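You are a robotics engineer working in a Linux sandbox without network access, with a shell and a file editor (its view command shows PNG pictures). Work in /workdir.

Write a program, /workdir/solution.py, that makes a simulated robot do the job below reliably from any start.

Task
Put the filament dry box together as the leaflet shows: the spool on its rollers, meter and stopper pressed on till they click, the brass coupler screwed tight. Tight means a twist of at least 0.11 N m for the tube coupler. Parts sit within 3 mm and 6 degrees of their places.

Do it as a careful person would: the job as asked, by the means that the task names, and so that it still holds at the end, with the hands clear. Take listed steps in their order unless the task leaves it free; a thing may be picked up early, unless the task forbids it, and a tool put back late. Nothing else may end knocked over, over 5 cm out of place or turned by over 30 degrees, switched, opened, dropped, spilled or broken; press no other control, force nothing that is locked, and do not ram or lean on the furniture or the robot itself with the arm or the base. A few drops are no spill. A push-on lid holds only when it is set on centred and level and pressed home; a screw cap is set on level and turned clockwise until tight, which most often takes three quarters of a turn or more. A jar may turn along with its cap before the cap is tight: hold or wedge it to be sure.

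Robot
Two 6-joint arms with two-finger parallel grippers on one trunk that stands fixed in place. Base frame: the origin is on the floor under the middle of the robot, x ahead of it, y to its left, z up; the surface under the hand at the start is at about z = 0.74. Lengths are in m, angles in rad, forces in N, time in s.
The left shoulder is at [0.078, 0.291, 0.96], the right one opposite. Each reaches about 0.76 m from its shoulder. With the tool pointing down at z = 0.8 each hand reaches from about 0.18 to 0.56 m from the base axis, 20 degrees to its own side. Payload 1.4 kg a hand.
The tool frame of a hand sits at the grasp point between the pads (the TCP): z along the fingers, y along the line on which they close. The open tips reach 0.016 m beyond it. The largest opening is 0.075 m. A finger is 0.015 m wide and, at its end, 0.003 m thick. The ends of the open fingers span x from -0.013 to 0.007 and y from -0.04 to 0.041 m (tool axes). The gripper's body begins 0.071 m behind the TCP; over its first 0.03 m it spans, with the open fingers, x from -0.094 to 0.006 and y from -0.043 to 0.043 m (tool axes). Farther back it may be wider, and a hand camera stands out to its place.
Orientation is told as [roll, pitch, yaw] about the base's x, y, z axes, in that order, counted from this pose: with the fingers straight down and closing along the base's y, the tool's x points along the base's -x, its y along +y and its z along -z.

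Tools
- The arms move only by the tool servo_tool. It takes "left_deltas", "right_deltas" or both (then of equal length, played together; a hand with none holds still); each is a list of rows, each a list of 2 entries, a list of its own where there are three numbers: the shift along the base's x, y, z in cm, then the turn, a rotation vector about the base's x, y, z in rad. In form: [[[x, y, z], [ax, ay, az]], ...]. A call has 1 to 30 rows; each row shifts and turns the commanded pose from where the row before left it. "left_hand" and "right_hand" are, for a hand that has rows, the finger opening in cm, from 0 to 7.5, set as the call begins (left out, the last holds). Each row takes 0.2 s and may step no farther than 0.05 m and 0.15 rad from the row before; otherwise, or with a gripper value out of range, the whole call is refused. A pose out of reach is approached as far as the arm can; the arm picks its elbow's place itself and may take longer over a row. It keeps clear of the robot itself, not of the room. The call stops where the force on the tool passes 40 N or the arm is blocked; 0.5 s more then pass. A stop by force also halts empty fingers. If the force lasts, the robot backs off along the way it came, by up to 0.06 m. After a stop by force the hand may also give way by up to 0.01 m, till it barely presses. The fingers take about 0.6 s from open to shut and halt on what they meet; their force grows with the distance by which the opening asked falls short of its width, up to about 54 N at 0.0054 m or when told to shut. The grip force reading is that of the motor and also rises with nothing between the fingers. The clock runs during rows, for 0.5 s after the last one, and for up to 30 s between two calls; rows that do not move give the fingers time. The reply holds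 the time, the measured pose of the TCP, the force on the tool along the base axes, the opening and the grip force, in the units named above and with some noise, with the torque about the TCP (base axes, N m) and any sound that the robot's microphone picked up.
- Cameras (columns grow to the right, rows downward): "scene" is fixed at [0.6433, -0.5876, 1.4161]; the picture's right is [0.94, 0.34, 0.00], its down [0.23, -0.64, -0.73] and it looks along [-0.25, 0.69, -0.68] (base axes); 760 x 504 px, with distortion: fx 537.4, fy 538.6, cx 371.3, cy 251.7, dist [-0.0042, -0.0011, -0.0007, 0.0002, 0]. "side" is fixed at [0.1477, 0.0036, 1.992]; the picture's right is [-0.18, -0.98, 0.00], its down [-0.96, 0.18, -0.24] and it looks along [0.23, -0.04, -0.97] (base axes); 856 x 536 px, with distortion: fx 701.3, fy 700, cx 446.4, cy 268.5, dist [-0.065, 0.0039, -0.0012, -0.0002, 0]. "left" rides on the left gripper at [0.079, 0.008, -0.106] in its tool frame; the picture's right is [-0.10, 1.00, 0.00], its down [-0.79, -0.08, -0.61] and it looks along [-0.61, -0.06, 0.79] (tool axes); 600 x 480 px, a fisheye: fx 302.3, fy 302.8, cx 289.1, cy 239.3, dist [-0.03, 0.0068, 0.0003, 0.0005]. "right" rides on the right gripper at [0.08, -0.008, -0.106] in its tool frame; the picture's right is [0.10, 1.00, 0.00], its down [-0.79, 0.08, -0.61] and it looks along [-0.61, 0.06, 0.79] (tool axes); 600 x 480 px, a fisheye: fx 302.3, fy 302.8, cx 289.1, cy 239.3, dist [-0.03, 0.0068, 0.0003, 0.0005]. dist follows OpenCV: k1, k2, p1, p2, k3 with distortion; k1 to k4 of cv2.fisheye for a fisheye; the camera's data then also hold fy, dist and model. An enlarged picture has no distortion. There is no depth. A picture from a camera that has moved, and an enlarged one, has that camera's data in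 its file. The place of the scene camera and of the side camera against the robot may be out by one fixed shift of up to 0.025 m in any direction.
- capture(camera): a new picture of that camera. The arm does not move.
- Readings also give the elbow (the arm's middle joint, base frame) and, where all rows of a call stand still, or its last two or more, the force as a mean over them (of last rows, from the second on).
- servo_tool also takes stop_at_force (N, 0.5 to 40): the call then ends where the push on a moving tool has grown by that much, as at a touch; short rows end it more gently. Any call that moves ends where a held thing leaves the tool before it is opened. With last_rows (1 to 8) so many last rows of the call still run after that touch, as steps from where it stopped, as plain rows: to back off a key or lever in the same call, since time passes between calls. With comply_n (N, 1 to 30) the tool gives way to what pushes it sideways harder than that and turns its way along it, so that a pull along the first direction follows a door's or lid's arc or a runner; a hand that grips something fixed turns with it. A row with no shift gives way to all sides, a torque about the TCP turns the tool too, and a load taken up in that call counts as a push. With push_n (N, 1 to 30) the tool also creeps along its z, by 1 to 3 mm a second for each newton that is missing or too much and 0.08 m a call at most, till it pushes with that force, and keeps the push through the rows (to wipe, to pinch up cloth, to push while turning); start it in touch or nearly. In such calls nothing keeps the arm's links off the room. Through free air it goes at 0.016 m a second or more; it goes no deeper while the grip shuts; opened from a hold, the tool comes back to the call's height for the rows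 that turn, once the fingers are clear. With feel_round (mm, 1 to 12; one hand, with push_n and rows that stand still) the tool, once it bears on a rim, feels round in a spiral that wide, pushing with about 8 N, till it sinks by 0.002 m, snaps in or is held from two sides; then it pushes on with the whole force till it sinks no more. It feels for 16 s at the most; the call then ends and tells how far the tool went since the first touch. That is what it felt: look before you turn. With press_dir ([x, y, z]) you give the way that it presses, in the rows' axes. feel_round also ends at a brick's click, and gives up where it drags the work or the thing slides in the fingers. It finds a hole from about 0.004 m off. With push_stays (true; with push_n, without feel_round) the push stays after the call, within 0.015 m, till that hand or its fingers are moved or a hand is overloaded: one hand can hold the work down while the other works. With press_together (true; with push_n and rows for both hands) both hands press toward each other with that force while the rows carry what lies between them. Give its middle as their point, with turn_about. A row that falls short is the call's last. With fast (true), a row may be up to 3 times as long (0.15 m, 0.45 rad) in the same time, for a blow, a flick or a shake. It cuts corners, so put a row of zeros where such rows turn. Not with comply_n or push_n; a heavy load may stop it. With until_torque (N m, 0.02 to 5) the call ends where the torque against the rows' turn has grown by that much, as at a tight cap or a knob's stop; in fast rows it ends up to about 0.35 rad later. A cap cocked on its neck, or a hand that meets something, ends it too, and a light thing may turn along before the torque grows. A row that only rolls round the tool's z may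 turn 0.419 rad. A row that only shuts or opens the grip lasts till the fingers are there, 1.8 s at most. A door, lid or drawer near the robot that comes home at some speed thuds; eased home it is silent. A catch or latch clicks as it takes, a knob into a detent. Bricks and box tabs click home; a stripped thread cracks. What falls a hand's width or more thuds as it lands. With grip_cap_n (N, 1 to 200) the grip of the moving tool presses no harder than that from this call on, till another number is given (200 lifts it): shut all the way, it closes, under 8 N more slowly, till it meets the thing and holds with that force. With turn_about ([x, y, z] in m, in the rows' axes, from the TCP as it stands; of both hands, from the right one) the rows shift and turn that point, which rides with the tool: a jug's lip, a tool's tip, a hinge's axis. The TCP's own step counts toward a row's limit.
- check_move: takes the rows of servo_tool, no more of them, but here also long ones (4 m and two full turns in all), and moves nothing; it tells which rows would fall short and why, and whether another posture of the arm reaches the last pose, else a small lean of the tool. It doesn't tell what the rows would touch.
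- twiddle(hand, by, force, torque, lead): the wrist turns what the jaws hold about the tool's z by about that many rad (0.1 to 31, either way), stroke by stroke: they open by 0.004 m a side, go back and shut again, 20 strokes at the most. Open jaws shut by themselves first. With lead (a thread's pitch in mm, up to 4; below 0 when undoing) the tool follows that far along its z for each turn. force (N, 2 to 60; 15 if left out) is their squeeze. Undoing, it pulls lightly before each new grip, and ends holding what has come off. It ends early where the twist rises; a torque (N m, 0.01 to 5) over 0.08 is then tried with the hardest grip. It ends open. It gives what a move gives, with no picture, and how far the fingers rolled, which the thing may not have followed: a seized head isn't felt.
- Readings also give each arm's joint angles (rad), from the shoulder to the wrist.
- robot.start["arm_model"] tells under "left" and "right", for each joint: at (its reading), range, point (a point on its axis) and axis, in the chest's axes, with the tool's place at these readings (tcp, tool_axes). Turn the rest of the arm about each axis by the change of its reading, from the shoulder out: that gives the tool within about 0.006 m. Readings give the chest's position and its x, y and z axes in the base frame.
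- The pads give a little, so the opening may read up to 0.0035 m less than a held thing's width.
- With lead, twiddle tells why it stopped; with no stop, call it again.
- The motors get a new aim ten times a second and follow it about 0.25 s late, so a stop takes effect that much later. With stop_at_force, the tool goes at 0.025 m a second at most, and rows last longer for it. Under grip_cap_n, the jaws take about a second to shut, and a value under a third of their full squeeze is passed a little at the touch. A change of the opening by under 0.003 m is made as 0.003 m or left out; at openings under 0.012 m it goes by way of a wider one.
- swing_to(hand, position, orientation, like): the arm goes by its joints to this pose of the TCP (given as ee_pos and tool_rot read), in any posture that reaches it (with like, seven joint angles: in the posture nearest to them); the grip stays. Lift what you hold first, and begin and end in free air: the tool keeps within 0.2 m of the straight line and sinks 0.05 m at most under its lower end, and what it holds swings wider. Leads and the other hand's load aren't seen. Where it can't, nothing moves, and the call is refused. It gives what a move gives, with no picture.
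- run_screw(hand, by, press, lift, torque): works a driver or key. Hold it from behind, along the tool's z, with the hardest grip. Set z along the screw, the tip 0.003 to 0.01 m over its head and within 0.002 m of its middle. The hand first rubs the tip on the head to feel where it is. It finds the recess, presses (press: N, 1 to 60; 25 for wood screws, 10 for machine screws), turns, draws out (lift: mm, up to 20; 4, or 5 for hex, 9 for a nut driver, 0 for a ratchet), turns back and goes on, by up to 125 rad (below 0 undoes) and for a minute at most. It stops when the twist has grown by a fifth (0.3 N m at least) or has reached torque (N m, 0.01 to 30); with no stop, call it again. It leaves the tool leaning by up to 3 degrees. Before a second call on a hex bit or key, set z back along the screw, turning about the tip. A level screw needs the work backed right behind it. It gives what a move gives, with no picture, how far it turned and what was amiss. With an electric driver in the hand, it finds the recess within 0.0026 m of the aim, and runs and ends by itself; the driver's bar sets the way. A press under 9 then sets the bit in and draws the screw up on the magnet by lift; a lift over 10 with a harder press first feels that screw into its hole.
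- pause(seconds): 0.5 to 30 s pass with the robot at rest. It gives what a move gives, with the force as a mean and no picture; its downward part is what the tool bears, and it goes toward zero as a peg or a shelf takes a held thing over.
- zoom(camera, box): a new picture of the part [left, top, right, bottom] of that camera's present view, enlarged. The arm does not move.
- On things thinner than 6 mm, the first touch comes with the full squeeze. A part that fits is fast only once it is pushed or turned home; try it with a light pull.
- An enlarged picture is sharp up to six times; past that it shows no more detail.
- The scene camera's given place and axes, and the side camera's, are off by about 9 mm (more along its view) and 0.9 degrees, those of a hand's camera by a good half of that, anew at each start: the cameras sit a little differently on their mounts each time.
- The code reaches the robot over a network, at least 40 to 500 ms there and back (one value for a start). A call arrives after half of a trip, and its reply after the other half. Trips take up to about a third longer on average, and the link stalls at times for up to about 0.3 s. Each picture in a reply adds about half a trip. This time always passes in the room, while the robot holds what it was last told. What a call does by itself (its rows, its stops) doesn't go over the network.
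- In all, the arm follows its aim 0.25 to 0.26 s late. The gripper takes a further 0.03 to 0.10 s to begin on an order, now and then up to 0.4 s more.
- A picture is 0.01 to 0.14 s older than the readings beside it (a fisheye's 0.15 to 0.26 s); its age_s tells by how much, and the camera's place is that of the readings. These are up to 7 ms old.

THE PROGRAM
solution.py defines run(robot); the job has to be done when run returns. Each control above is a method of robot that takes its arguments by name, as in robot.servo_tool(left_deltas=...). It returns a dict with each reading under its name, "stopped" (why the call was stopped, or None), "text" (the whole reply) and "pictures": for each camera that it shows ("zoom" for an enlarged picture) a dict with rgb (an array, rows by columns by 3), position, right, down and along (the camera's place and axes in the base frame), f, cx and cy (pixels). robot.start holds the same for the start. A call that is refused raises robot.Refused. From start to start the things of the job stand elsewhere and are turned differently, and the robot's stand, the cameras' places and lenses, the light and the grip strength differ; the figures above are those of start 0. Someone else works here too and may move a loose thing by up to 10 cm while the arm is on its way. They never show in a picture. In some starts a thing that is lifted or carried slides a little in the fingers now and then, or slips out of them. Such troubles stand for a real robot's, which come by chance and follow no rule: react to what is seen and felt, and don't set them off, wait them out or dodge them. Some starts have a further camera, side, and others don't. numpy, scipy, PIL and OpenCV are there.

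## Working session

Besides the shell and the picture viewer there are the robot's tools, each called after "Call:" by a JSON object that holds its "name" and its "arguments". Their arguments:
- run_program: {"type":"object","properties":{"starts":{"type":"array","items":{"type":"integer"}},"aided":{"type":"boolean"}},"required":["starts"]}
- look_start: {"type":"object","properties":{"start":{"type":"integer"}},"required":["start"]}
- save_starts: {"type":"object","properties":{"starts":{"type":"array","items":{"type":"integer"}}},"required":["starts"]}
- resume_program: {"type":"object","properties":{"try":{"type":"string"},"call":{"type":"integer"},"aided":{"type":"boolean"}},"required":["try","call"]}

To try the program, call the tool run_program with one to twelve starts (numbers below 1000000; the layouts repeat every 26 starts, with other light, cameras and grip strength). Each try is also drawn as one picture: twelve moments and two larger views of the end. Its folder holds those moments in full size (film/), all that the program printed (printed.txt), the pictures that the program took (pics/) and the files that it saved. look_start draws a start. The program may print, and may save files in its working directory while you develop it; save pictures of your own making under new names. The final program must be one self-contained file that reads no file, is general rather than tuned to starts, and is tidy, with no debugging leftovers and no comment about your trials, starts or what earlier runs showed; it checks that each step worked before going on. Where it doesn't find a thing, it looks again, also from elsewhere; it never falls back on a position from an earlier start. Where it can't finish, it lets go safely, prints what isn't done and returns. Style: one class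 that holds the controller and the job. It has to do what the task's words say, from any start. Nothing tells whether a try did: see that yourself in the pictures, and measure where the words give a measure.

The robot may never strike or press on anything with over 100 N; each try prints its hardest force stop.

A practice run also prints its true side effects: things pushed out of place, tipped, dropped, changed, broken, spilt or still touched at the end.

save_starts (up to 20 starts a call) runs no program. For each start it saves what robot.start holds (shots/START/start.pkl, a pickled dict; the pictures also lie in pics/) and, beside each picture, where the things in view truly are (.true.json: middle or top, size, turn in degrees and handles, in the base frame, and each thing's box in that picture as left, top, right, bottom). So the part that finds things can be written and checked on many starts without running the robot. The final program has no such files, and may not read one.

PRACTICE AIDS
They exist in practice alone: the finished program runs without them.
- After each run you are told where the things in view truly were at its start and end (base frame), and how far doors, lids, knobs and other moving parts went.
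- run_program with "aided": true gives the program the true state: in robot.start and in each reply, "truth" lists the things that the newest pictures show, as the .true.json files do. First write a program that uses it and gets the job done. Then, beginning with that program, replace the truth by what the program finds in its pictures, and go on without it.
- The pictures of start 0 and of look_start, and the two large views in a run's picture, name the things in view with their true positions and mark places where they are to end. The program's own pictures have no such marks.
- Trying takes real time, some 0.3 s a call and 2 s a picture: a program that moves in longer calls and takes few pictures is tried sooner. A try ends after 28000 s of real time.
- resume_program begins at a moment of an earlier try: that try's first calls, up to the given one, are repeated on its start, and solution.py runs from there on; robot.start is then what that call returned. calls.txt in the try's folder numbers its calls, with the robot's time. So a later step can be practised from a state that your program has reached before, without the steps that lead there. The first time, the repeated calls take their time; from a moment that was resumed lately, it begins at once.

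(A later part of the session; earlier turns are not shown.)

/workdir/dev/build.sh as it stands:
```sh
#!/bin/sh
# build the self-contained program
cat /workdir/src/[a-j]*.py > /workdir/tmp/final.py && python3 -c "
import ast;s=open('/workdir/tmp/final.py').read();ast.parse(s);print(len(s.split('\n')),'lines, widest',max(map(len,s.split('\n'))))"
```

```bash
cd /workdir; sh dev/build.sh; cmp tmp/final.py bak/final_052.py && echo "src = final_052"; cmp solution.py bak/final_050.py && echo "solution = final_050"; diff bak/final_050.py bak/final_052.py; grep -n "truth\|open(\|pickle\|import " bak/final_052.py | head -20; ls runs | tail -3
```

```text
2350 lines, widest 140
src = final_052
solution = final_050
151a152
>     "gleam": ((0.04, 0.6), (-0.8, -0.06), (-1.9, 9)),      # granule, also behind a window that mirrors the light
449a451
>     "glaring cartridge": shape(CARTRIDGE[0], *[("gleam", points) for _, points in CARTRIDGE[1:]]),
722a725
> CASE = [upright_box((-11, 11), (-25, 25), (-29, 29))]
745,746c748,749
<          attitudes([0, 90], HALF_TURN) + attitudes([30, 62], FULL_TURN) + attitudes([90], HALF_TURN, X),
<          [upright_box((-11, 11), (-25, 25), (-29, 29))]),
---
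>          attitudes([0, 90], HALF_TURN) + attitudes([30, 62], FULL_TURN) + attitudes([90], HALF_TURN, X), CASE),
>     kind("glaring cartridge", ["lit grey"], 4, attitudes([90], HALF_TURN) + attitudes([62], FULL_TURN), CASE),
861a865
> LEDGES = {"roller": 6.5 * MM, "hood": 6.5 * MM}      # lower than this over their seats, the base's walls can't catch them
1041c1045
<         if all(length(result.pose[:3, 3] - thing.pose[:3, 3]) > 0.012 for thing in things if thing.kind is kind):
---
>         if all(length(result.pose[:3, 3] - thing.pose[:3, 3]) > 0.012 for thing in things if kind.name.endswith(thing.kind.name)):
1679,1680c1683,1684
<         found = []
<         for top in (0, max(tops, default=0))[:1 if thing.name == "base" else 2]:
---
>         guises, found = [kind] + [KINDS["glaring cartridge"]] * (kind.name == "cartridge"), []
>         for top, guise in itertools.product((0, max(tops, default=0))[:1 if thing.name == "base" else 2], guises):
1683c1687
<                 found += filter(is_clear if is_bound(thing) else is_likely, candidates(kind, views, area, levels, known))
---
>                 found += filter(is_clear if is_bound(thing) else is_likely, candidates(guise, views, area, levels, known))
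2148c2152,2153
<         return (self.misfit(thing) < np.maximum(thing.kind.leeway, [5 * MM, min(0.6 * thing.kind.rim, 6.5 * MM), 10 * DEG])).all()
---
>         depth = LEDGES.get(thing.kind.name, 0.6 * thing.kind.rim)
>         return (self.misfit(thing) < np.maximum(thing.kind.leeway, [5 * MM, depth, 10 * DEG])).all()
2269c2274,2277
<         """Go on after a trouble or a reckoning that has no result, and remember the postures in which the hands had it."""
---
>         """Go on after a trouble or a reckoning that has no result, and remember the postures in which the hands had it.
> 
>         A bump with a part in the hand may have shifted the thing that it was being brought to.
>         """
2275a2284,2285
>                 if type(trouble) is Bump and arm.held is not None:
>                     self.lost.append(self.free_seats(arm.held)[0])
2:import contextlib
3:import functools
4:import itertools
5:from types import SimpleNamespace as Record
7:import cv2
8:import numpy as np
9:from scipy.spatial import ConvexHull
10:from scipy.spatial.transform import Rotation
052_start182
052_start183
052_start184
```

```bash
cd /workdir; cp bak/final_052.py solution.py; python3 -m py_compile solution.py && echo ok
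```

```text
ok
```

Call:
{"name": "run_program", "arguments": {"starts": [185,186,187,188,189,190,191,192,193,194,195,196]}}

```text
start 185: the program ran to its end; ended at 1504 s after 788 calls; force stops 0; side effects: none; picture: runs/053_start185/film.png
truly, at the start (base frame, m): roller base middle [0.506, 0.067, 0.76], turned 177.0 degrees; spool roller middle [0.375, -0.303, 0.753], turned -50.0 degrees; desiccant cartridge middle [0.43, -0.1, 0.775], turned 130.0 degrees; spool roller middle [0.352, -0.219, 0.758], turned 92.0 degrees; desiccant cartridge middle [0.363, 0.095, 0.775], turned -130.0 degrees; sample spool middle [0.441, -0.322, 0.791], turned 136.0 degrees; clear hood middle [0.474, 0.208, 0.829], turned -1.0 degrees; humidity meter middle [0.552, -0.052, 0.754], turned -154.0 degrees; outlet stopper middle [0.309, 0.048, 0.754], turned -5.0 degrees; tube coupler middle [0.397, 0.3, 0.752], turned 12.0 degrees; roller rest middle [0.369, -0.191, 0.752], turned -91.0 degrees; dry box kit board middle [0.447, 0.003, 0.743], turned -91.0 degrees; spool cradle middle [0.524, -0.198, 0.753], turned -91.0 degrees; folded blue t-shirt middle [0.455, 0.445, 0.771], turned -89.0 degrees; folded blue t-shirt middle [0.465, 0.449, 0.75], turned -91.0 degrees
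truly, at the end (base frame, m): roller base middle [0.509, 0.068, 0.76], turned 174.0 degrees; spool roller middle [0.545, 0.064, 0.768], turned -6.0 degrees; desiccant cartridge middle [0.587, 0.059, 0.783], turned 174.0 degrees; spool roller middle [0.472, 0.072, 0.768], turned 174.0 degrees; desiccant cartridge middle [0.431, 0.075, 0.783], turned 175.0 degrees; sample spool middle [0.509, 0.068, 0.825], turned -6.0 degrees; clear hood middle [0.508, 0.068, 0.837], turned 173.0 degrees; humidity meter middle [0.57, 0.06, 0.905], turned 173.0 degrees; outlet stopper middle [0.465, 0.095, 0.905], turned -150.0 degrees; tube coupler middle [0.431, 0.061, 0.906], turned -32.0 degrees; folded blue t-shirt middle [0.455, 0.447, 0.771], turned -87.0 degrees; folded blue t-shirt middle [0.468, 0.452, 0.75], turned -91.0 degrees; blue t-shirt middle [0.487, -0.502, 0.777], its own corners (two of the hem, then the upper outer ends) [[0.464, -0.53, 0.745], [0.474, -0.471, 0.745], [0.458, -0.412, 0.745], [0.534, -0.547, 0.745]], the middle of its top edge [0.501, -0.475, 0.804], 19% lying open; shirt basket middle [0.479, -0.492, 0.77], turned -90.0 degrees; roller rest middle [0.368, -0.191, 0.752], turned -91.0 degrees
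Trying again: the roller 2 is not where it was.
Trying again: the fingers don't come to rest at the coupler.
The dry box is put together.

start 186: the program ran to its end; ended at 2392 s after 1087 calls; force stops 0; side effects: none; picture: runs/053_start186/film.png
truly, at the start (base frame, m): roller base middle [0.486, 0.018, 0.76], turned -88.0 degrees; spool roller middle [0.472, -0.156, 0.756], turned -2.0 degrees; desiccant cartridge middle [0.583, -0.022, 0.775], turned -13.0 degrees; spool roller middle [0.445, -0.277, 0.753], turned 67.0 degrees; desiccant cartridge middle [0.33, 0.023, 0.775], turned -37.0 degrees; sample spool middle [0.542, -0.181, 0.809], turned -88.0 degrees; clear hood middle [0.475, 0.222, 0.829], turned 2.0 degrees; humidity meter middle [0.322, 0.285, 0.754], turned 134.0 degrees; outlet stopper middle [0.314, 0.134, 0.754], turned -88.0 degrees; tube coupler middle [0.385, 0.116, 0.755], turned 35.0 degrees; blue t-shirt middle [0.488, -0.499, 0.777], its own corners (two of the hem, then the upper outer ends) [[0.464, -0.528, 0.745], [0.475, -0.469, 0.745], [0.458, -0.41, 0.745], [0.534, -0.545, 0.745]], the middle of its top edge [0.502, -0.472, 0.804], 19% lying open; shirt basket middle [0.48, -0.49, 0.77], turned -90.0 degrees; roller rest middle [0.386, -0.181, 0.752], turned -88.0 degrees; dry box kit board middle [0.456, 0.017, 0.743], turned -88.0 degrees; folded blue t-shirt middle [0.455, 0.445, 0.771], turned -89.0 degrees; spool cradle middle [0.542, -0.181, 0.753], turned -88.0 degrees
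truly, at the end (base frame, m): roller base middle [0.479, 0.016, 0.76], turned -86.0 degrees; spool roller middle [0.478, 0.053, 0.768], turned -86.0 degrees; desiccant cartridge middle [0.485, -0.061, 0.783], turned -86.0 degrees; spool roller middle [0.482, -0.02, 0.768], turned 94.0 degrees; desiccant cartridge middle [0.474, 0.094, 0.783], turned -86.0 degrees; sample spool middle [0.479, 0.016, 0.825], turned 94.0 degrees; clear hood middle [0.478, 0.017, 0.837], turned 93.0 degrees; humidity meter middle [0.482, -0.045, 0.905], turned 94.0 degrees; outlet stopper middle [0.498, 0.064, 0.905], turned 125.0 degrees; tube coupler middle [0.458, 0.091, 0.906], turned 38.0 degrees; folded blue t-shirt middle [0.455, 0.445, 0.771], turned -89.0 degrees; folded blue t-shirt middle [0.465, 0.449, 0.75], turned -91.0 degrees; blue t-shirt middle [0.488, -0.499, 0.777], its own corners (two of the hem, then the upper outer ends) [[0.464, -0.528, 0.745], [0.475, -0.469, 0.745], [0.458, -0.41, 0.745], [0.534, -0.545, 0.745]], the middle of its top edge [0.502, -0.472, 0.804], 19% lying open; shirt basket middle [0.48, -0.49, 0.77], turned -90.0 degrees; roller rest middle [0.386, -0.181, 0.752], turned -88.0 degrees
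Trying again: the base doesn't take the hood.
The dry box is put together.

start 187: the program ran to its end; ended at 1132 s after 639 calls; force stops 0; side effects: none; picture: runs/053_start187/film.png
truly, at the start (base frame, m): roller base middle [0.456, 0.033, 0.76], turned 12.0 degrees; spool roller middle [0.299, -0.295, 0.754], turned 42.0 degrees; desiccant cartridge middle [0.311, -0.078, 0.775], turned -109.0 degrees; spool roller middle [0.334, -0.226, 0.759], turned -88.0 degrees; desiccant cartridge middle [0.523, -0.09, 0.775], turned 101.0 degrees; sample spool middle [0.439, -0.247, 0.806], turned 125.0 degrees; clear hood middle [0.417, 0.233, 0.829], turned -19.0 degrees; humidity meter middle [0.282, 0.007, 0.754], turned 152.0 degrees; outlet stopper middle [0.283, 0.262, 0.754], turned -129.0 degrees; tube coupler middle [0.365, 0.121, 0.755], turned 14.0 degrees; roller rest middle [0.333, -0.195, 0.752], turned -88.0 degrees; dry box kit board middle [0.401, 0.003, 0.743], turned -88.0 degrees; folded blue t-shirt middle [0.405, 0.445, 0.771], turned -89.0 degrees; folded blue t-shirt middle [0.415, 0.449, 0.75], turned -91.0 degrees; spool cradle middle [0.489, -0.194, 0.753], turned -88.0 degrees
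truly, at the end (base frame, m): roller base middle [0.455, 0.033, 0.76], turned 11.0 degrees; spool roller middle [0.419, 0.026, 0.768], turned -169.0 degrees; desiccant cartridge middle [0.379, 0.018, 0.783], turned -169.0 degrees; spool roller middle [0.491, 0.04, 0.768], turned 11.0 degrees; desiccant cartridge middle [0.531, 0.047, 0.783], turned -169.0 degrees; sample spool middle [0.455, 0.033, 0.825], turned -169.0 degrees; clear hood middle [0.454, 0.033, 0.837], turned -170.0 degrees; humidity meter middle [0.515, 0.044, 0.905], turned -170.0 degrees; outlet stopper middle [0.405, 0.046, 0.905], turned 102.0 degrees; tube coupler middle [0.382, 0.003, 0.906], turned 171.0 degrees; folded blue t-shirt middle [0.405, 0.445, 0.771], turned -89.0 degrees; folded blue t-shirt middle [0.415, 0.449, 0.75], turned -91.0 degrees; blue t-shirt middle [0.438, -0.499, 0.777], its own corners (two of the hem, then the upper outer ends) [[0.414, -0.528, 0.745], [0.425, -0.469, 0.745], [0.408, -0.41, 0.745], [0.484, -0.545, 0.745]], the middle of its top edge [0.452, -0.472, 0.804], 19% lying open; shirt basket middle [0.43, -0.49, 0.77], turned -90.0 degrees; roller rest middle [0.332, -0.195, 0.752], turned -88.0 degrees
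Trying again: the roller 2 is not where it was.
The dry box is put together.

start 188: the program ran to its end; ended at 1504 s after 779 calls; force stops 0; side effects: none; picture: runs/053_start188/film.png
truly, at the start (base frame, m): roller base middle [0.456, -0.152, 0.76], turned -90.0 degrees; spool roller middle [0.344, -0.408, 0.758], turned 137.0 degrees; desiccant cartridge middle [0.296, -0.207, 0.775], turned 45.0 degrees; spool roller middle [0.417, -0.322, 0.756], turned -177.0 degrees; desiccant cartridge middle [0.332, -0.092, 0.775], turned -51.0 degrees; sample spool middle [0.4, -0.476, 0.792], turned 140.0 degrees; clear hood middle [0.422, 0.07, 0.829], turned 137.0 degrees; humidity meter middle [0.54, -0.088, 0.754], turned 79.0 degrees; outlet stopper middle [0.29, 0.089, 0.754], turned -50.0 degrees; tube coupler middle [0.278, 0.024, 0.755], turned -177.0 degrees; roller rest middle [0.349, -0.347, 0.752], turned -90.0 degrees; dry box kit board middle [0.426, -0.152, 0.743], turned -90.0 degrees; spool cradle middle [0.505, -0.352, 0.753], turned -90.0 degrees; folded blue t-shirt middle [0.405, 0.295, 0.771], turned -89.0 degrees; folded blue t-shirt middle [0.415, 0.3, 0.75], turned -91.0 degrees
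truly, at the end (base frame, m): roller base middle [0.458, -0.155, 0.76], turned -91.0 degrees; spool roller middle [0.459, -0.118, 0.768], turned 89.0 degrees; desiccant cartridge middle [0.46, -0.077, 0.783], turned -91.0 degrees; spool roller middle [0.457, -0.191, 0.768], turned -91.0 degrees; desiccant cartridge middle [0.457, -0.233, 0.783], turned -90.0 degrees; sample spool middle [0.458, -0.155, 0.825], turned 89.0 degrees; clear hood middle [0.457, -0.155, 0.837], turned 89.0 degrees; humidity meter middle [0.456, -0.217, 0.905], turned 89.0 degrees; outlet stopper middle [0.48, -0.11, 0.905], turned -123.0 degrees; tube coupler middle [0.443, -0.079, 0.906], turned -27.0 degrees; roller rest middle [0.375, -0.362, 0.752], turned -92.0 degrees; blue t-shirt middle [0.437, -0.652, 0.776], its own corners (two of the hem, then the upper outer ends) [[0.414, -0.681, 0.745], [0.424, -0.622, 0.745], [0.408, -0.562, 0.745], [0.484, -0.697, 0.745]], the middle of its top edge [0.451, -0.625, 0.804], 19% lying open; shirt basket middle [0.43, -0.643, 0.77], turned -90.0 degrees; folded blue t-shirt middle [0.405, 0.295, 0.771], turned -89.0 degrees; folded blue t-shirt middle [0.415, 0.3, 0.75], turned -91.0 degrees; spool cradle middle [0.506, -0.353, 0.753], turned -90.0 degrees
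Trying again: the coupler slipped out of the fingers.
Trying again: the right arm was stopped (out of reach).
The dry box is put together.

start 189: the program ran to its end; ended at 1410 s after 751 calls; force stops 0; side effects: none; picture: runs/053_start189/film.png
truly, at the start (base frame, m): roller base middle [0.485, 0.049, 0.76], turned -88.0 degrees; spool roller middle [0.453, -0.257, 0.754], turned -7.0 degrees; desiccant cartridge middle [0.335, 0.003, 0.775], turned 109.0 degrees; spool roller middle [0.344, -0.143, 0.758], turned -99.0 degrees; desiccant cartridge middle [0.388, -0.059, 0.775], turned -153.0 degrees; sample spool middle [0.544, -0.285, 0.794], turned 176.0 degrees; clear hood middle [0.499, 0.232, 0.829], turned 178.0 degrees; humidity meter middle [0.352, 0.25, 0.754], turned 110.0 degrees; outlet stopper middle [0.564, -0.068, 0.754], turned -88.0 degrees; tube coupler middle [0.574, 0.093, 0.755], turned -131.0 degrees; dry box kit board middle [0.455, 0.048, 0.743], turned -88.0 degrees; blue t-shirt middle [0.487, -0.454, 0.776], its own corners (two of the hem, then the upper outer ends) [[0.463, -0.482, 0.745], [0.474, -0.423, 0.745], [0.459, -0.364, 0.745], [0.533, -0.5, 0.745]], the middle of its top edge [0.502, -0.427, 0.803], 19% lying open; shirt basket middle [0.479, -0.444, 0.77], turned -90.0 degrees; roller rest middle [0.387, -0.15, 0.752], turned -88.0 degrees; spool cradle middle [0.543, -0.149, 0.753], turned -88.0 degrees; folded blue t-shirt middle [0.455, 0.495, 0.771], turned -89.0 degrees
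truly, at the end (base frame, m): roller base middle [0.486, 0.045, 0.76], turned -88.0 degrees; spool roller middle [0.488, 0.009, 0.768], turned 92.0 degrees; desiccant cartridge middle [0.483, 0.124, 0.783], turned 92.0 degrees; spool roller middle [0.484, 0.082, 0.768], turned -88.0 degrees; desiccant cartridge middle [0.488, -0.033, 0.783], turned -88.0 degrees; sample spool middle [0.485, 0.045, 0.825], turned 92.0 degrees; clear hood middle [0.485, 0.045, 0.837], turned 92.0 degrees; humidity meter middle [0.487, -0.017, 0.905], turned 92.0 degrees; outlet stopper middle [0.506, 0.091, 0.905], turned 10.0 degrees; tube coupler middle [0.467, 0.12, 0.906], turned 140.0 degrees; folded blue t-shirt middle [0.455, 0.495, 0.771], turned -89.0 degrees; folded blue t-shirt middle [0.465, 0.499, 0.75], turned -91.0 degrees; blue t-shirt middle [0.487, -0.454, 0.776], its own corners (two of the hem, then the upper outer ends) [[0.463, -0.482, 0.745], [0.474, -0.423, 0.745], [0.459, -0.364, 0.745], [0.533, -0.5, 0.745]], the middle of its top edge [0.502, -0.427, 0.803], 19% lying open; shirt basket middle [0.479, -0.445, 0.77], turned -90.0 degrees; roller rest middle [0.387, -0.151, 0.752], turned -88.0 degrees
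Trying again: the cartridge 2 slipped out of the fingers.
The dry box is put together.

start 190: the program ran to its end; ended at 1215 s after 482 calls; force stops 0; side effects: none; picture: runs/053_start190/film.png
truly, at the start (base frame, m): roller base middle [0.385, -0.045, 0.76], turned -88.0 degrees; spool roller middle [0.343, -0.349, 0.753], turned -151.0 degrees; desiccant cartridge middle [0.474, -0.018, 0.775], turned -100.0 degrees; spool roller middle [0.278, -0.387, 0.751], turned 101.0 degrees; desiccant cartridge middle [0.537, -0.189, 0.762], turned 172.0 degrees; sample spool middle [0.433, -0.364, 0.8], turned -79.0 degrees; clear hood middle [0.352, 0.199, 0.829], turned -175.0 degrees; humidity meter middle [0.195, -0.172, 0.752], turned -43.0 degrees; outlet stopper middle [0.184, 0.027, 0.748], turned 101.0 degrees; tube coupler middle [0.219, 0.211, 0.755], turned -39.0 degrees; roller rest middle [0.284, -0.243, 0.752], turned -88.0 degrees; dry box kit board middle [0.355, -0.046, 0.743], turned -88.0 degrees; spool cradle middle [0.44, -0.244, 0.753], turned -88.0 degrees; folded blue t-shirt middle [0.355, 0.395, 0.771], turned -89.0 degrees; folded blue t-shirt middle [0.365, 0.4, 0.75], turned -91.0 degrees; dry box leaflet middle [0.676, -0.023, 0.873], turned -98.0 degrees
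truly, at the end (base frame, m): roller base middle [0.384, -0.045, 0.76], turned -88.0 degrees; spool roller middle [0.386, -0.081, 0.768], turned -88.0 degrees; desiccant cartridge middle [0.387, -0.122, 0.783], turned -88.0 degrees; spool roller middle [0.382, -0.008, 0.768], turned 92.0 degrees; desiccant cartridge middle [0.381, 0.034, 0.783], turned -89.0 degrees; sample spool middle [0.384, -0.044, 0.825], turned 92.0 degrees; clear hood middle [0.383, -0.044, 0.837], turned -88.0 degrees; humidity meter middle [0.195, -0.172, 0.752], turned -42.0 degrees; outlet stopper middle [0.169, -0.049, 0.749], turned 96.0 degrees; tube coupler middle [0.219, 0.211, 0.755], turned -39.0 degrees; blue t-shirt middle [0.388, -0.552, 0.777], its own corners (two of the hem, then the upper outer ends) [[0.364, -0.58, 0.745], [0.375, -0.521, 0.745], [0.359, -0.462, 0.745], [0.434, -0.598, 0.745]], the middle of its top edge [0.402, -0.525, 0.804], 19% lying open; folded blue t-shirt middle [0.355, 0.395, 0.771], turned -89.0 degrees; shirt basket middle [0.38, -0.542, 0.77], turned -90.0 degrees; folded blue t-shirt middle [0.365, 0.4, 0.75], turned -91.0 degrees; roller rest middle [0.284, -0.243, 0.752], turned -88.0 degrees; spool cradle middle [0.441, -0.244, 0.753], turned -88.0 degrees
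Trying again: the stopper is not where it was.
Trying again: the stopper is not where it was.
Trying again: the stopper can't be grasped as it seems to lie.
Trying again: the stopper can't be grasped as it seems to lie.
Trying again: the stopper can't be grasped as it seems to lie.
Trying again: the stopper can't be grasped as it seems to lie.
Trying again: the stopper can't be grasped as it seems to lie.
Trying again: the stopper can't be grasped as it seems to lie.
Trying again: the stopper can't be grasped as it seems to lie.
Trying again: the stopper can't be grasped as it seems to lie.
Trying again: the stopper can't be grasped as it seems to lie.
Trying again: the stopper can't be grasped as it seems to lie.
Trying again: the stopper can't be grasped as it seems to lie.
Trying again: the stopper can't be grasped as it seems to lie.
Giving up: the stopper could not be fitted.
Not done: stopper, meter, coupler.

start 191: the program ran to its end; ended at 739 s after 153 calls; force stops 0; side effects: none; picture: runs/053_start191/film.png
truly, at the start (base frame, m): roller base middle [0.563, 0.04, 0.76], turned -93.0 degrees; spool roller middle [0.434, -0.166, 0.759], turned -90.0 degrees; desiccant cartridge middle [0.655, -0.076, 0.775], turned -87.0 degrees; spool roller middle [0.435, -0.318, 0.75], turned 161.0 degrees; desiccant cartridge middle [0.423, -0.117, 0.775], turned -75.0 degrees; sample spool middle [0.58, -0.335, 0.795], turned -163.0 degrees; clear hood middle [0.52, 0.221, 0.829], turned -10.0 degrees; humidity meter middle [0.381, 0.063, 0.754], turned 11.0 degrees; outlet stopper middle [0.365, -0.018, 0.754], turned 46.0 degrees; tube coupler middle [0.365, 0.158, 0.755], turned 85.0 degrees; blue t-shirt middle [0.538,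 -0.501, 0.776], its own corners (two of the hem, then the upper outer ends) [[0.514, -0.53, 0.745], [0.525, -0.471, 0.745], [0.509, -0.411, 0.745], [0.584, -0.547, 0.745]], the middle of its top edge [0.552, -0.475, 0.804], 19% lying open; shirt basket middle [0.53, -0.492, 0.77], turned -90.0 degrees; dry box kit board middle [0.51, 0.0, 0.743], turned -90.0 degrees; roller rest middle [0.434, -0.195, 0.752], turned -90.0 degrees; folded blue t-shirt middle [0.505, 0.446, 0.771], turned -89.0 degrees; folded blue t-shirt middle [0.515, 0.45, 0.75], turned -91.0 degrees
truly, at the end (base frame, m): roller base middle [0.563, 0.04, 0.76], turned -93.0 degrees; spool roller middle [0.434, -0.166, 0.759], turned -90.0 degrees; desiccant cartridge middle [0.655, -0.076, 0.775], turned -87.0 degrees; spool roller middle [0.435, -0.318, 0.75], turned 161.0 degrees; desiccant cartridge middle [0.423, -0.117, 0.775], turned -75.0 degrees; sample spool middle [0.58, -0.335, 0.795], turned -163.0 degrees; clear hood middle [0.52, 0.221, 0.829], turned -10.0 degrees; humidity meter middle [0.381, 0.063, 0.754], turned 11.0 degrees; outlet stopper middle [0.365, -0.018, 0.754], turned 46.0 degrees; tube coupler middle [0.365, 0.158, 0.755], turned 85.0 degrees; folded blue t-shirt middle [0.505, 0.446, 0.771], turned -89.0 degrees; folded blue t-shirt middle [0.515, 0.45, 0.75], turned -91.0 degrees; blue t-shirt middle [0.538, -0.501, 0.776], its own corners (two of the hem, then the upper outer ends) [[0.514, -0.53, 0.745], [0.525, -0.471, 0.745], [0.509, -0.411, 0.745], [0.584, -0.547, 0.745]], the middle of its top edge [0.552, -0.475, 0.804], 19% lying open; shirt basket middle [0.53, -0.492, 0.77], turned -90.0 degrees; roller rest middle [0.434, -0.195, 0.752], turned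 -90.0 degrees
Trying again: the roller 1 can't be grasped as it seems to lie.
Trying again: the roller 1 can't be grasped as it seems to lie.
Trying again: the roller 1 can't be grasped as it seems to lie.
Trying again: the roller 1 can't be grasped as it seems to lie.
Trying again: the roller 1 can't be grasped as it seems to lie.
Trying again: the roller 1 can't be grasped as it seems to lie.
Trying again: the roller 1 can't be grasped as it seems to lie.
Trying again: the roller 1 can't be grasped as it seems to lie.
Trying again: the roller 1 can't be grasped as it seems to lie.
Trying again: the roller 1 can't be grasped as it seems to lie.
Trying again: the roller 1 can't be grasped as it seems to lie.
Trying again: the roller 1 can't be grasped as it seems to lie.
Trying again: the roller 1 can't be grasped as it seems to lie.
Trying again: the roller 1 can't be grasped as it seems to lie.
Giving up: the roller 1 could not be fitted.
Not done: roller 1, roller 2, cartridge 1, cartridge 2, spool, hood, stopper, meter, coupler.

start 192: the program ran to its end; ended at 1561 s after 761 calls; force stops 0; side effects: none; picture: runs/053_start192/film.png
truly, at the start (base frame, m): roller base middle [0.487, -0.064, 0.76], turned 120.0 degrees; spool roller middle [0.427, -0.358, 0.754], turned -10.0 degrees; desiccant cartridge middle [0.242, 0.054, 0.772], turned -127.0 degrees; spool roller middle [0.415, -0.236, 0.756], turned -151.0 degrees; desiccant cartridge middle [0.292, -0.149, 0.775], turned -25.0 degrees; sample spool middle [0.49, -0.25, 0.809], turned -90.0 degrees; clear hood middle [0.435, 0.155, 0.829], turned 0.0 degrees; humidity meter middle [0.27, -0.334, 0.754], turned -155.0 degrees; outlet stopper middle [0.245, 0.175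, 0.748], turned 94.0 degrees; tube coupler middle [0.458, 0.079, 0.755], turned -166.0 degrees; dry box kit board middle [0.41, -0.05, 0.743], turned -90.0 degrees; roller rest middle [0.334, -0.245, 0.752], turned -90.0 degrees; spool cradle middle [0.49, -0.25, 0.753], turned -90.0 degrees; folded blue t-shirt middle [0.405, 0.395, 0.771], turned -89.0 degrees; folded blue t-shirt middle [0.415, 0.399, 0.75], turned -91.0 degrees; dry box leaflet middle [0.711, -0.065, 0.873], turned -89.0 degrees
truly, at the end (base frame, m): roller base middle [0.495, -0.062, 0.76], turned 116.0 degrees; spool roller middle [0.511, -0.094, 0.768], turned 116.0 degrees; desiccant cartridge middle [0.461, 0.008, 0.783], turned 116.0 degrees; spool roller middle [0.48, -0.029, 0.768], turned 116.0 degrees; desiccant cartridge middle [0.529, -0.132, 0.783], turned -65.0 degrees; sample spool middle [0.496, -0.061, 0.825], turned 116.0 degrees; clear hood middle [0.496, -0.062, 0.837], turned -64.0 degrees; humidity meter middle [0.469, -0.006, 0.905], turned -64.0 degrees; outlet stopper middle [0.496, -0.113, 0.905], turned -65.0 degrees; tube coupler middle [0.543, -0.124, 0.906], turned -62.0 degrees; blue t-shirt middle [0.438, -0.549, 0.777], its own corners (two of the hem, then the upper outer ends) [[0.414, -0.578, 0.745], [0.425, -0.519, 0.745], [0.408, -0.46, 0.745], [0.484, -0.595, 0.745]], the middle of its top edge [0.452, -0.522, 0.804], 19% lying open; folded blue t-shirt middle [0.405, 0.395, 0.771], turned -89.0 degrees; shirt basket middle [0.43, -0.54, 0.77], turned -90.0 degrees; folded blue t-shirt middle [0.415, 0.399, 0.75], turned -91.0 degrees; roller rest middle [0.335, -0.245, 0.752], turned -90.0 degrees; spool cradle middle [0.491, -0.25, 0.753], turned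 -90.0 degrees
Trying again: the stopper is not where it was.
Trying again: the stopper is not where it was.
The dry box is put together.

start 193: the program ran to its end; ended at 1668 s after 848 calls; force stops 0; side effects: none; picture: runs/053_start193/film.png
truly, at the start (base frame, m): roller base middle [0.536, 0.006, 0.76], turned -85.0 degrees; spool roller middle [0.469, -0.174, 0.756], turned -164.0 degrees; desiccant cartridge middle [0.335, -0.005, 0.775], turned 146.0 degrees; spool roller middle [0.551, -0.318, 0.75], turned -119.0 degrees; desiccant cartridge middle [0.284, 0.133, 0.751], turned 44.0 degrees; sample spool middle [0.537, -0.19, 0.809], turned -91.0 degrees; clear hood middle [0.492, 0.217, 0.829], turned -1.0 degrees; humidity meter middle [0.301, -0.083, 0.752], turned 133.0 degrees; outlet stopper middle [0.296, -0.181, 0.748], turned -84.0 degrees; tube coupler middle [0.377, 0.293, 0.755], turned -80.0 degrees; blue t-shirt middle [0.488, -0.499, 0.777], its own corners (two of the hem, then the upper outer ends) [[0.464, -0.528, 0.745], [0.475, -0.469, 0.745], [0.458, -0.41, 0.745], [0.534, -0.545, 0.745]], the middle of its top edge [0.502, -0.472, 0.804], 19% lying open; shirt basket middle [0.48, -0.49, 0.77], turned -90.0 degrees; folded blue t-shirt middle [0.455, 0.445, 0.771], turned -89.0 degrees; dry box kit board middle [0.462, 0.012, 0.743], turned -91.0 degrees; folded blue t-shirt middle [0.465, 0.449, 0.75], turned -91.0 degrees; roller rest middle [0.381, -0.181, 0.752], turned -91.0 degrees
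truly, at the end (base frame, m): roller base middle [0.544, 0.005, 0.76], turned -87.0 degrees; spool roller middle [0.543, 0.042, 0.768], turned -87.0 degrees; desiccant cartridge middle [0.54, 0.083, 0.783], turned -86.0 degrees; spool roller middle [0.547, -0.031, 0.768], turned -87.0 degrees; desiccant cartridge middle [0.549, -0.072, 0.783], turned -87.0 degrees; sample spool middle [0.543, 0.005, 0.825], turned -87.0 degrees; clear hood middle [0.544, 0.005, 0.837], turned 92.0 degrees; humidity meter middle [0.547, -0.057, 0.905], turned 92.0 degrees; outlet stopper middle [0.564, 0.052, 0.905], turned 8.0 degrees; tube coupler middle [0.525, 0.08, 0.906], turned -67.0 degrees; folded blue t-shirt middle [0.455, 0.445, 0.771], turned -89.0 degrees; folded blue t-shirt middle [0.465, 0.449, 0.75], turned -91.0 degrees; blue t-shirt middle [0.488, -0.499, 0.777], its own corners (two of the hem, then the upper outer ends) [[0.464, -0.528, 0.745], [0.475, -0.469, 0.745], [0.458, -0.41, 0.745], [0.534, -0.545, 0.745]], the middle of its top edge [0.502, -0.472, 0.804], 19% lying open; shirt basket middle [0.48, -0.49, 0.77], turned -90.0 degrees; roller rest middle [0.382, -0.181, 0.752], turned -91.0 degrees
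Trying again: the roller 1 is not where it was.
Trying again: the cartridge 2 slipped out of the fingers.
Trying again: the left hand met something.
Trying again: the left hand met something.
Trying again: the fingers don't come to rest at the coupler.
The dry box is put together.

start 194: the program ran to its end; ended at 624 s after 348 calls; force stops 0; side effects: none; picture: runs/053_start194/film.png
truly, at the start (base frame, m): roller base middle [0.384, -0.154, 0.76], turned -63.0 degrees; spool roller middle [0.33, -0.308, 0.759], turned -91.0 degrees; desiccant cartridge middle [0.55, -0.089, 0.775], turned 145.0 degrees; spool roller middle [0.385, -0.434, 0.753], turned -19.0 degrees; desiccant cartridge middle [0.27, -0.424, 0.775], turned -129.0 degrees; sample spool middle [0.486, -0.345, 0.809], turned -91.0 degrees; clear hood middle [0.438, 0.061, 0.829], turned -1.0 degrees; humidity meter middle [0.252, -0.218, 0.753], turned 82.0 degrees; outlet stopper middle [0.547, -0.201, 0.754], turned -154.0 degrees; tube coupler middle [0.295, -0.011, 0.755], turned 180.0 degrees; roller rest middle [0.33, -0.337, 0.752], turned -91.0 degrees; dry box kit board middle [0.409, -0.144, 0.743], turned -91.0 degrees; spool cradle middle [0.486, -0.345, 0.753], turned -91.0 degrees; folded blue t-shirt middle [0.405, 0.295, 0.771], turned -89.0 degrees; folded blue t-shirt middle [0.415, 0.3, 0.75], turned -91.0 degrees
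truly, at the end (base frame, m): roller base middle [0.383, -0.155, 0.76], turned -63.0 degrees; spool roller middle [0.366, -0.123, 0.768], turned -63.0 degrees; desiccant cartridge middle [0.349, -0.085, 0.783], turned 117.0 degrees; spool roller middle [0.4, -0.187, 0.768], turned 117.0 degrees; desiccant cartridge middle [0.419, -0.223, 0.783], turned -63.0 degrees; sample spool middle [0.384, -0.154, 0.825], turned -63.0 degrees; clear hood middle [0.384, -0.154, 0.837], turned -63.0 degrees; humidity meter middle [0.251, -0.218, 0.753], turned 82.0 degrees; outlet stopper middle [0.385, -0.204, 0.905], turned -10.0 degrees; tube coupler middle [0.296, -0.011, 0.755], turned 180.0 degrees; roller rest middle [0.33, -0.337, 0.752], turned -91.0 degrees; blue t-shirt middle [0.438, -0.649, 0.777], its own corners (two of the hem, then the upper outer ends) [[0.414, -0.678, 0.745], [0.425, -0.619, 0.745], [0.408, -0.56, 0.745], [0.484, -0.695, 0.745]], the middle of its top edge [0.452, -0.622, 0.804], 19% lying open; shirt basket middle [0.43, -0.64, 0.77], turned -90.0 degrees; folded blue t-shirt middle [0.405, 0.295, 0.771], turned -89.0 degrees; folded blue t-shirt middle [0.415, 0.3, 0.75], turned -91.0 degrees; spool cradle middle [0.486, -0.345, 0.753], turned -91.0 degrees
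Trying again: the meter lies otherwise than it seemed.
Trying again: the meter lies otherwise than it seemed.
Trying again: the meter lies otherwise than it seemed.
Trying again: the meter lies otherwise than it seemed.
Trying again: the meter lies otherwise than it seemed.
Trying again: the meter lies otherwise than it seemed.
Trying again: the meter lies otherwise than it seemed.
Trying again: the meter lies otherwise than it seemed.
Trying again: the meter lies otherwise than it seemed.
Trying again: the meter lies otherwise than it seemed.
Trying again: the meter lies otherwise than it seemed.
Trying again: the meter lies otherwise than it seemed.
Trying again: the meter lies otherwise than it seemed.
Trying again: the meter lies otherwise than it seemed.
Giving up: the meter could not be fitted.
Not done: meter, coupler.

start 195: the program ran to its end; ended at 1478 s after 757 calls; force stops 0; side effects: none; picture: runs/053_start195/film.png
truly, at the start (base frame, m): roller base middle [0.437, 0.079, 0.76], turned 91.0 degrees; spool roller middle [0.418, -0.252, 0.754], turned -167.0 degrees; desiccant cartridge middle [0.548, 0.09, 0.775], turned 150.0 degrees; spool roller middle [0.287, -0.153, 0.758], turned -83.0 degrees; desiccant cartridge middle [0.295, 0.287, 0.775], turned -148.0 degrees; sample spool middle [0.49, -0.15, 0.809], turned -90.0 degrees; clear hood middle [0.435, 0.255, 0.829], turned 0.0 degrees; humidity meter middle [0.423, -0.092, 0.754], turned -93.0 degrees; outlet stopper middle [0.268, 0.009, 0.754], turned -7.0 degrees; tube coupler middle [0.25, 0.186, 0.752], turned -67.0 degrees; blue t-shirt middle [0.438, -0.449, 0.777], its own corners (two of the hem, then the upper outer ends) [[0.414, -0.478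, 0.745], [0.425, -0.419, 0.745], [0.408, -0.36, 0.745], [0.484, -0.495, 0.745]], the middle of its top edge [0.452, -0.422, 0.804], 19% lying open; shirt basket middle [0.43, -0.44, 0.77], turned -90.0 degrees; roller rest middle [0.334, -0.145, 0.752], turned -90.0 degrees; folded blue t-shirt middle [0.405, 0.495, 0.771], turned -89.0 degrees; folded blue t-shirt middle [0.415, 0.499, 0.75], turned -91.0 degrees; spool cradle middle [0.49, -0.15, 0.753], turned -90.0 degrees
truly, at the end (base frame, m): roller base middle [0.438, 0.08, 0.76], turned 91.0 degrees; spool roller middle [0.438, 0.044, 0.768], turned 91.0 degrees; desiccant cartridge middle [0.438, 0.003, 0.783], turned 91.0 degrees; spool roller middle [0.438, 0.117, 0.768], turned 91.0 degrees; desiccant cartridge middle [0.438, 0.158, 0.783], turned 92.0 degrees; sample spool middle [0.437, 0.08, 0.825], turned -89.0 degrees; clear hood middle [0.438, 0.08, 0.837], turned 90.0 degrees; humidity meter middle [0.438, 0.018, 0.905], turned 90.0 degrees; outlet stopper middle [0.46, 0.126, 0.905], turned -84.0 degrees; tube coupler middle [0.422, 0.156, 0.906], turned 136.0 degrees; folded blue t-shirt middle [0.415, 0.475, 0.771], turned -96.0 degrees; folded blue t-shirt middle [0.416, 0.501, 0.75], turned -93.0 degrees; blue t-shirt middle [0.438, -0.449, 0.777], its own corners (two of the hem, then the upper outer ends) [[0.414, -0.478, 0.745], [0.425, -0.419, 0.745], [0.408, -0.36, 0.745], [0.484, -0.495, 0.745]], the middle of its top edge [0.452, -0.422, 0.804], 19% lying open; shirt basket middle [0.43, -0.44, 0.77], turned -90.0 degrees; roller rest middle [0.334, -0.146, 0.752], turned -90.0 degrees
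Trying again: the roller 1 is not where it was.
Trying again: the cartridge 2 was missed by the fingers.
The dry box is put together.

start 196: the program ran to its end; ended at 1329 s after 753 calls; force stops 0; side effects: none; picture: runs/053_start196/film.png
truly, at the start (base frame, m): roller base middle [0.418, 0.008, 0.76], turned -175.0 degrees; spool roller middle [0.307, -0.29, 0.753], turned 6.0 degrees; desiccant cartridge middle [0.273, 0.072, 0.775], turned -26.0 degrees; spool roller middle [0.228, -0.265, 0.755], turned 159.0 degrees; desiccant cartridge middle [0.403, 0.106, 0.775], turned -29.0 degrees; sample spool middle [0.441, -0.197, 0.809], turned -89.0 degrees; clear hood middle [0.393, 0.231, 0.829], turned 10.0 degrees; humidity meter middle [0.199, 0.22, 0.753], turned -8.0 degrees; outlet stopper middle [0.218, 0.02, 0.754], turned 31.0 degrees; tube coupler middle [0.271, 0.125, 0.755], turned 80.0 degrees; dry box kit board middle [0.357, 0.001, 0.743], turned -89.0 degrees; roller rest middle [0.286, -0.194, 0.752], turned -89.0 degrees; folded blue t-shirt middle [0.355, 0.445, 0.771], turned -89.0 degrees; folded blue t-shirt middle [0.365, 0.449, 0.75], turned -91.0 degrees; spool cradle middle [0.441, -0.197, 0.753], turned -89.0 degrees; dry box leaflet middle [0.677, 0.069, 0.873], turned -85.0 degrees
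truly, at the end (base frame, m): roller base middle [0.417, 0.005, 0.76], turned -177.0 degrees; spool roller middle [0.453, 0.007, 0.768], turned -177.0 degrees; desiccant cartridge middle [0.495, 0.009, 0.783], turned -177.0 degrees; spool roller middle [0.381, 0.003, 0.768], turned -177.0 degrees; desiccant cartridge middle [0.338, 0.0, 0.783], turned 3.0 degrees; sample spool middle [0.417, 0.006, 0.825], turned 3.0 degrees; clear hood middle [0.416, 0.006, 0.837], turned 3.0 degrees; humidity meter middle [0.354, 0.002, 0.905], turned 4.0 degrees; outlet stopper middle [0.463, -0.013, 0.905], turned -55.0 degrees; tube coupler middle [0.491, 0.026, 0.906], turned 115.0 degrees; folded blue t-shirt middle [0.355, 0.445, 0.771], turned -89.0 degrees; blue t-shirt middle [0.388, -0.499, 0.777], its own corners (two of the hem, then the upper outer ends) [[0.364, -0.528, 0.745], [0.375, -0.469, 0.745], [0.358, -0.41, 0.745], [0.434, -0.545, 0.745]], the middle of its top edge [0.402, -0.472, 0.804], 19% lying open; folded blue t-shirt middle [0.365, 0.449, 0.75], turned -91.0 degrees; shirt basket middle [0.38, -0.49, 0.77], turned -90.0 degrees; roller rest middle [0.286, -0.194, 0.752], turned -89.0 degrees; spool cradle middle [0.441, -0.198, 0.753], turned -89.0 degrees
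Trying again: the left hand met something.
Trying again: the left hand met something.
The dry box is put together.
```

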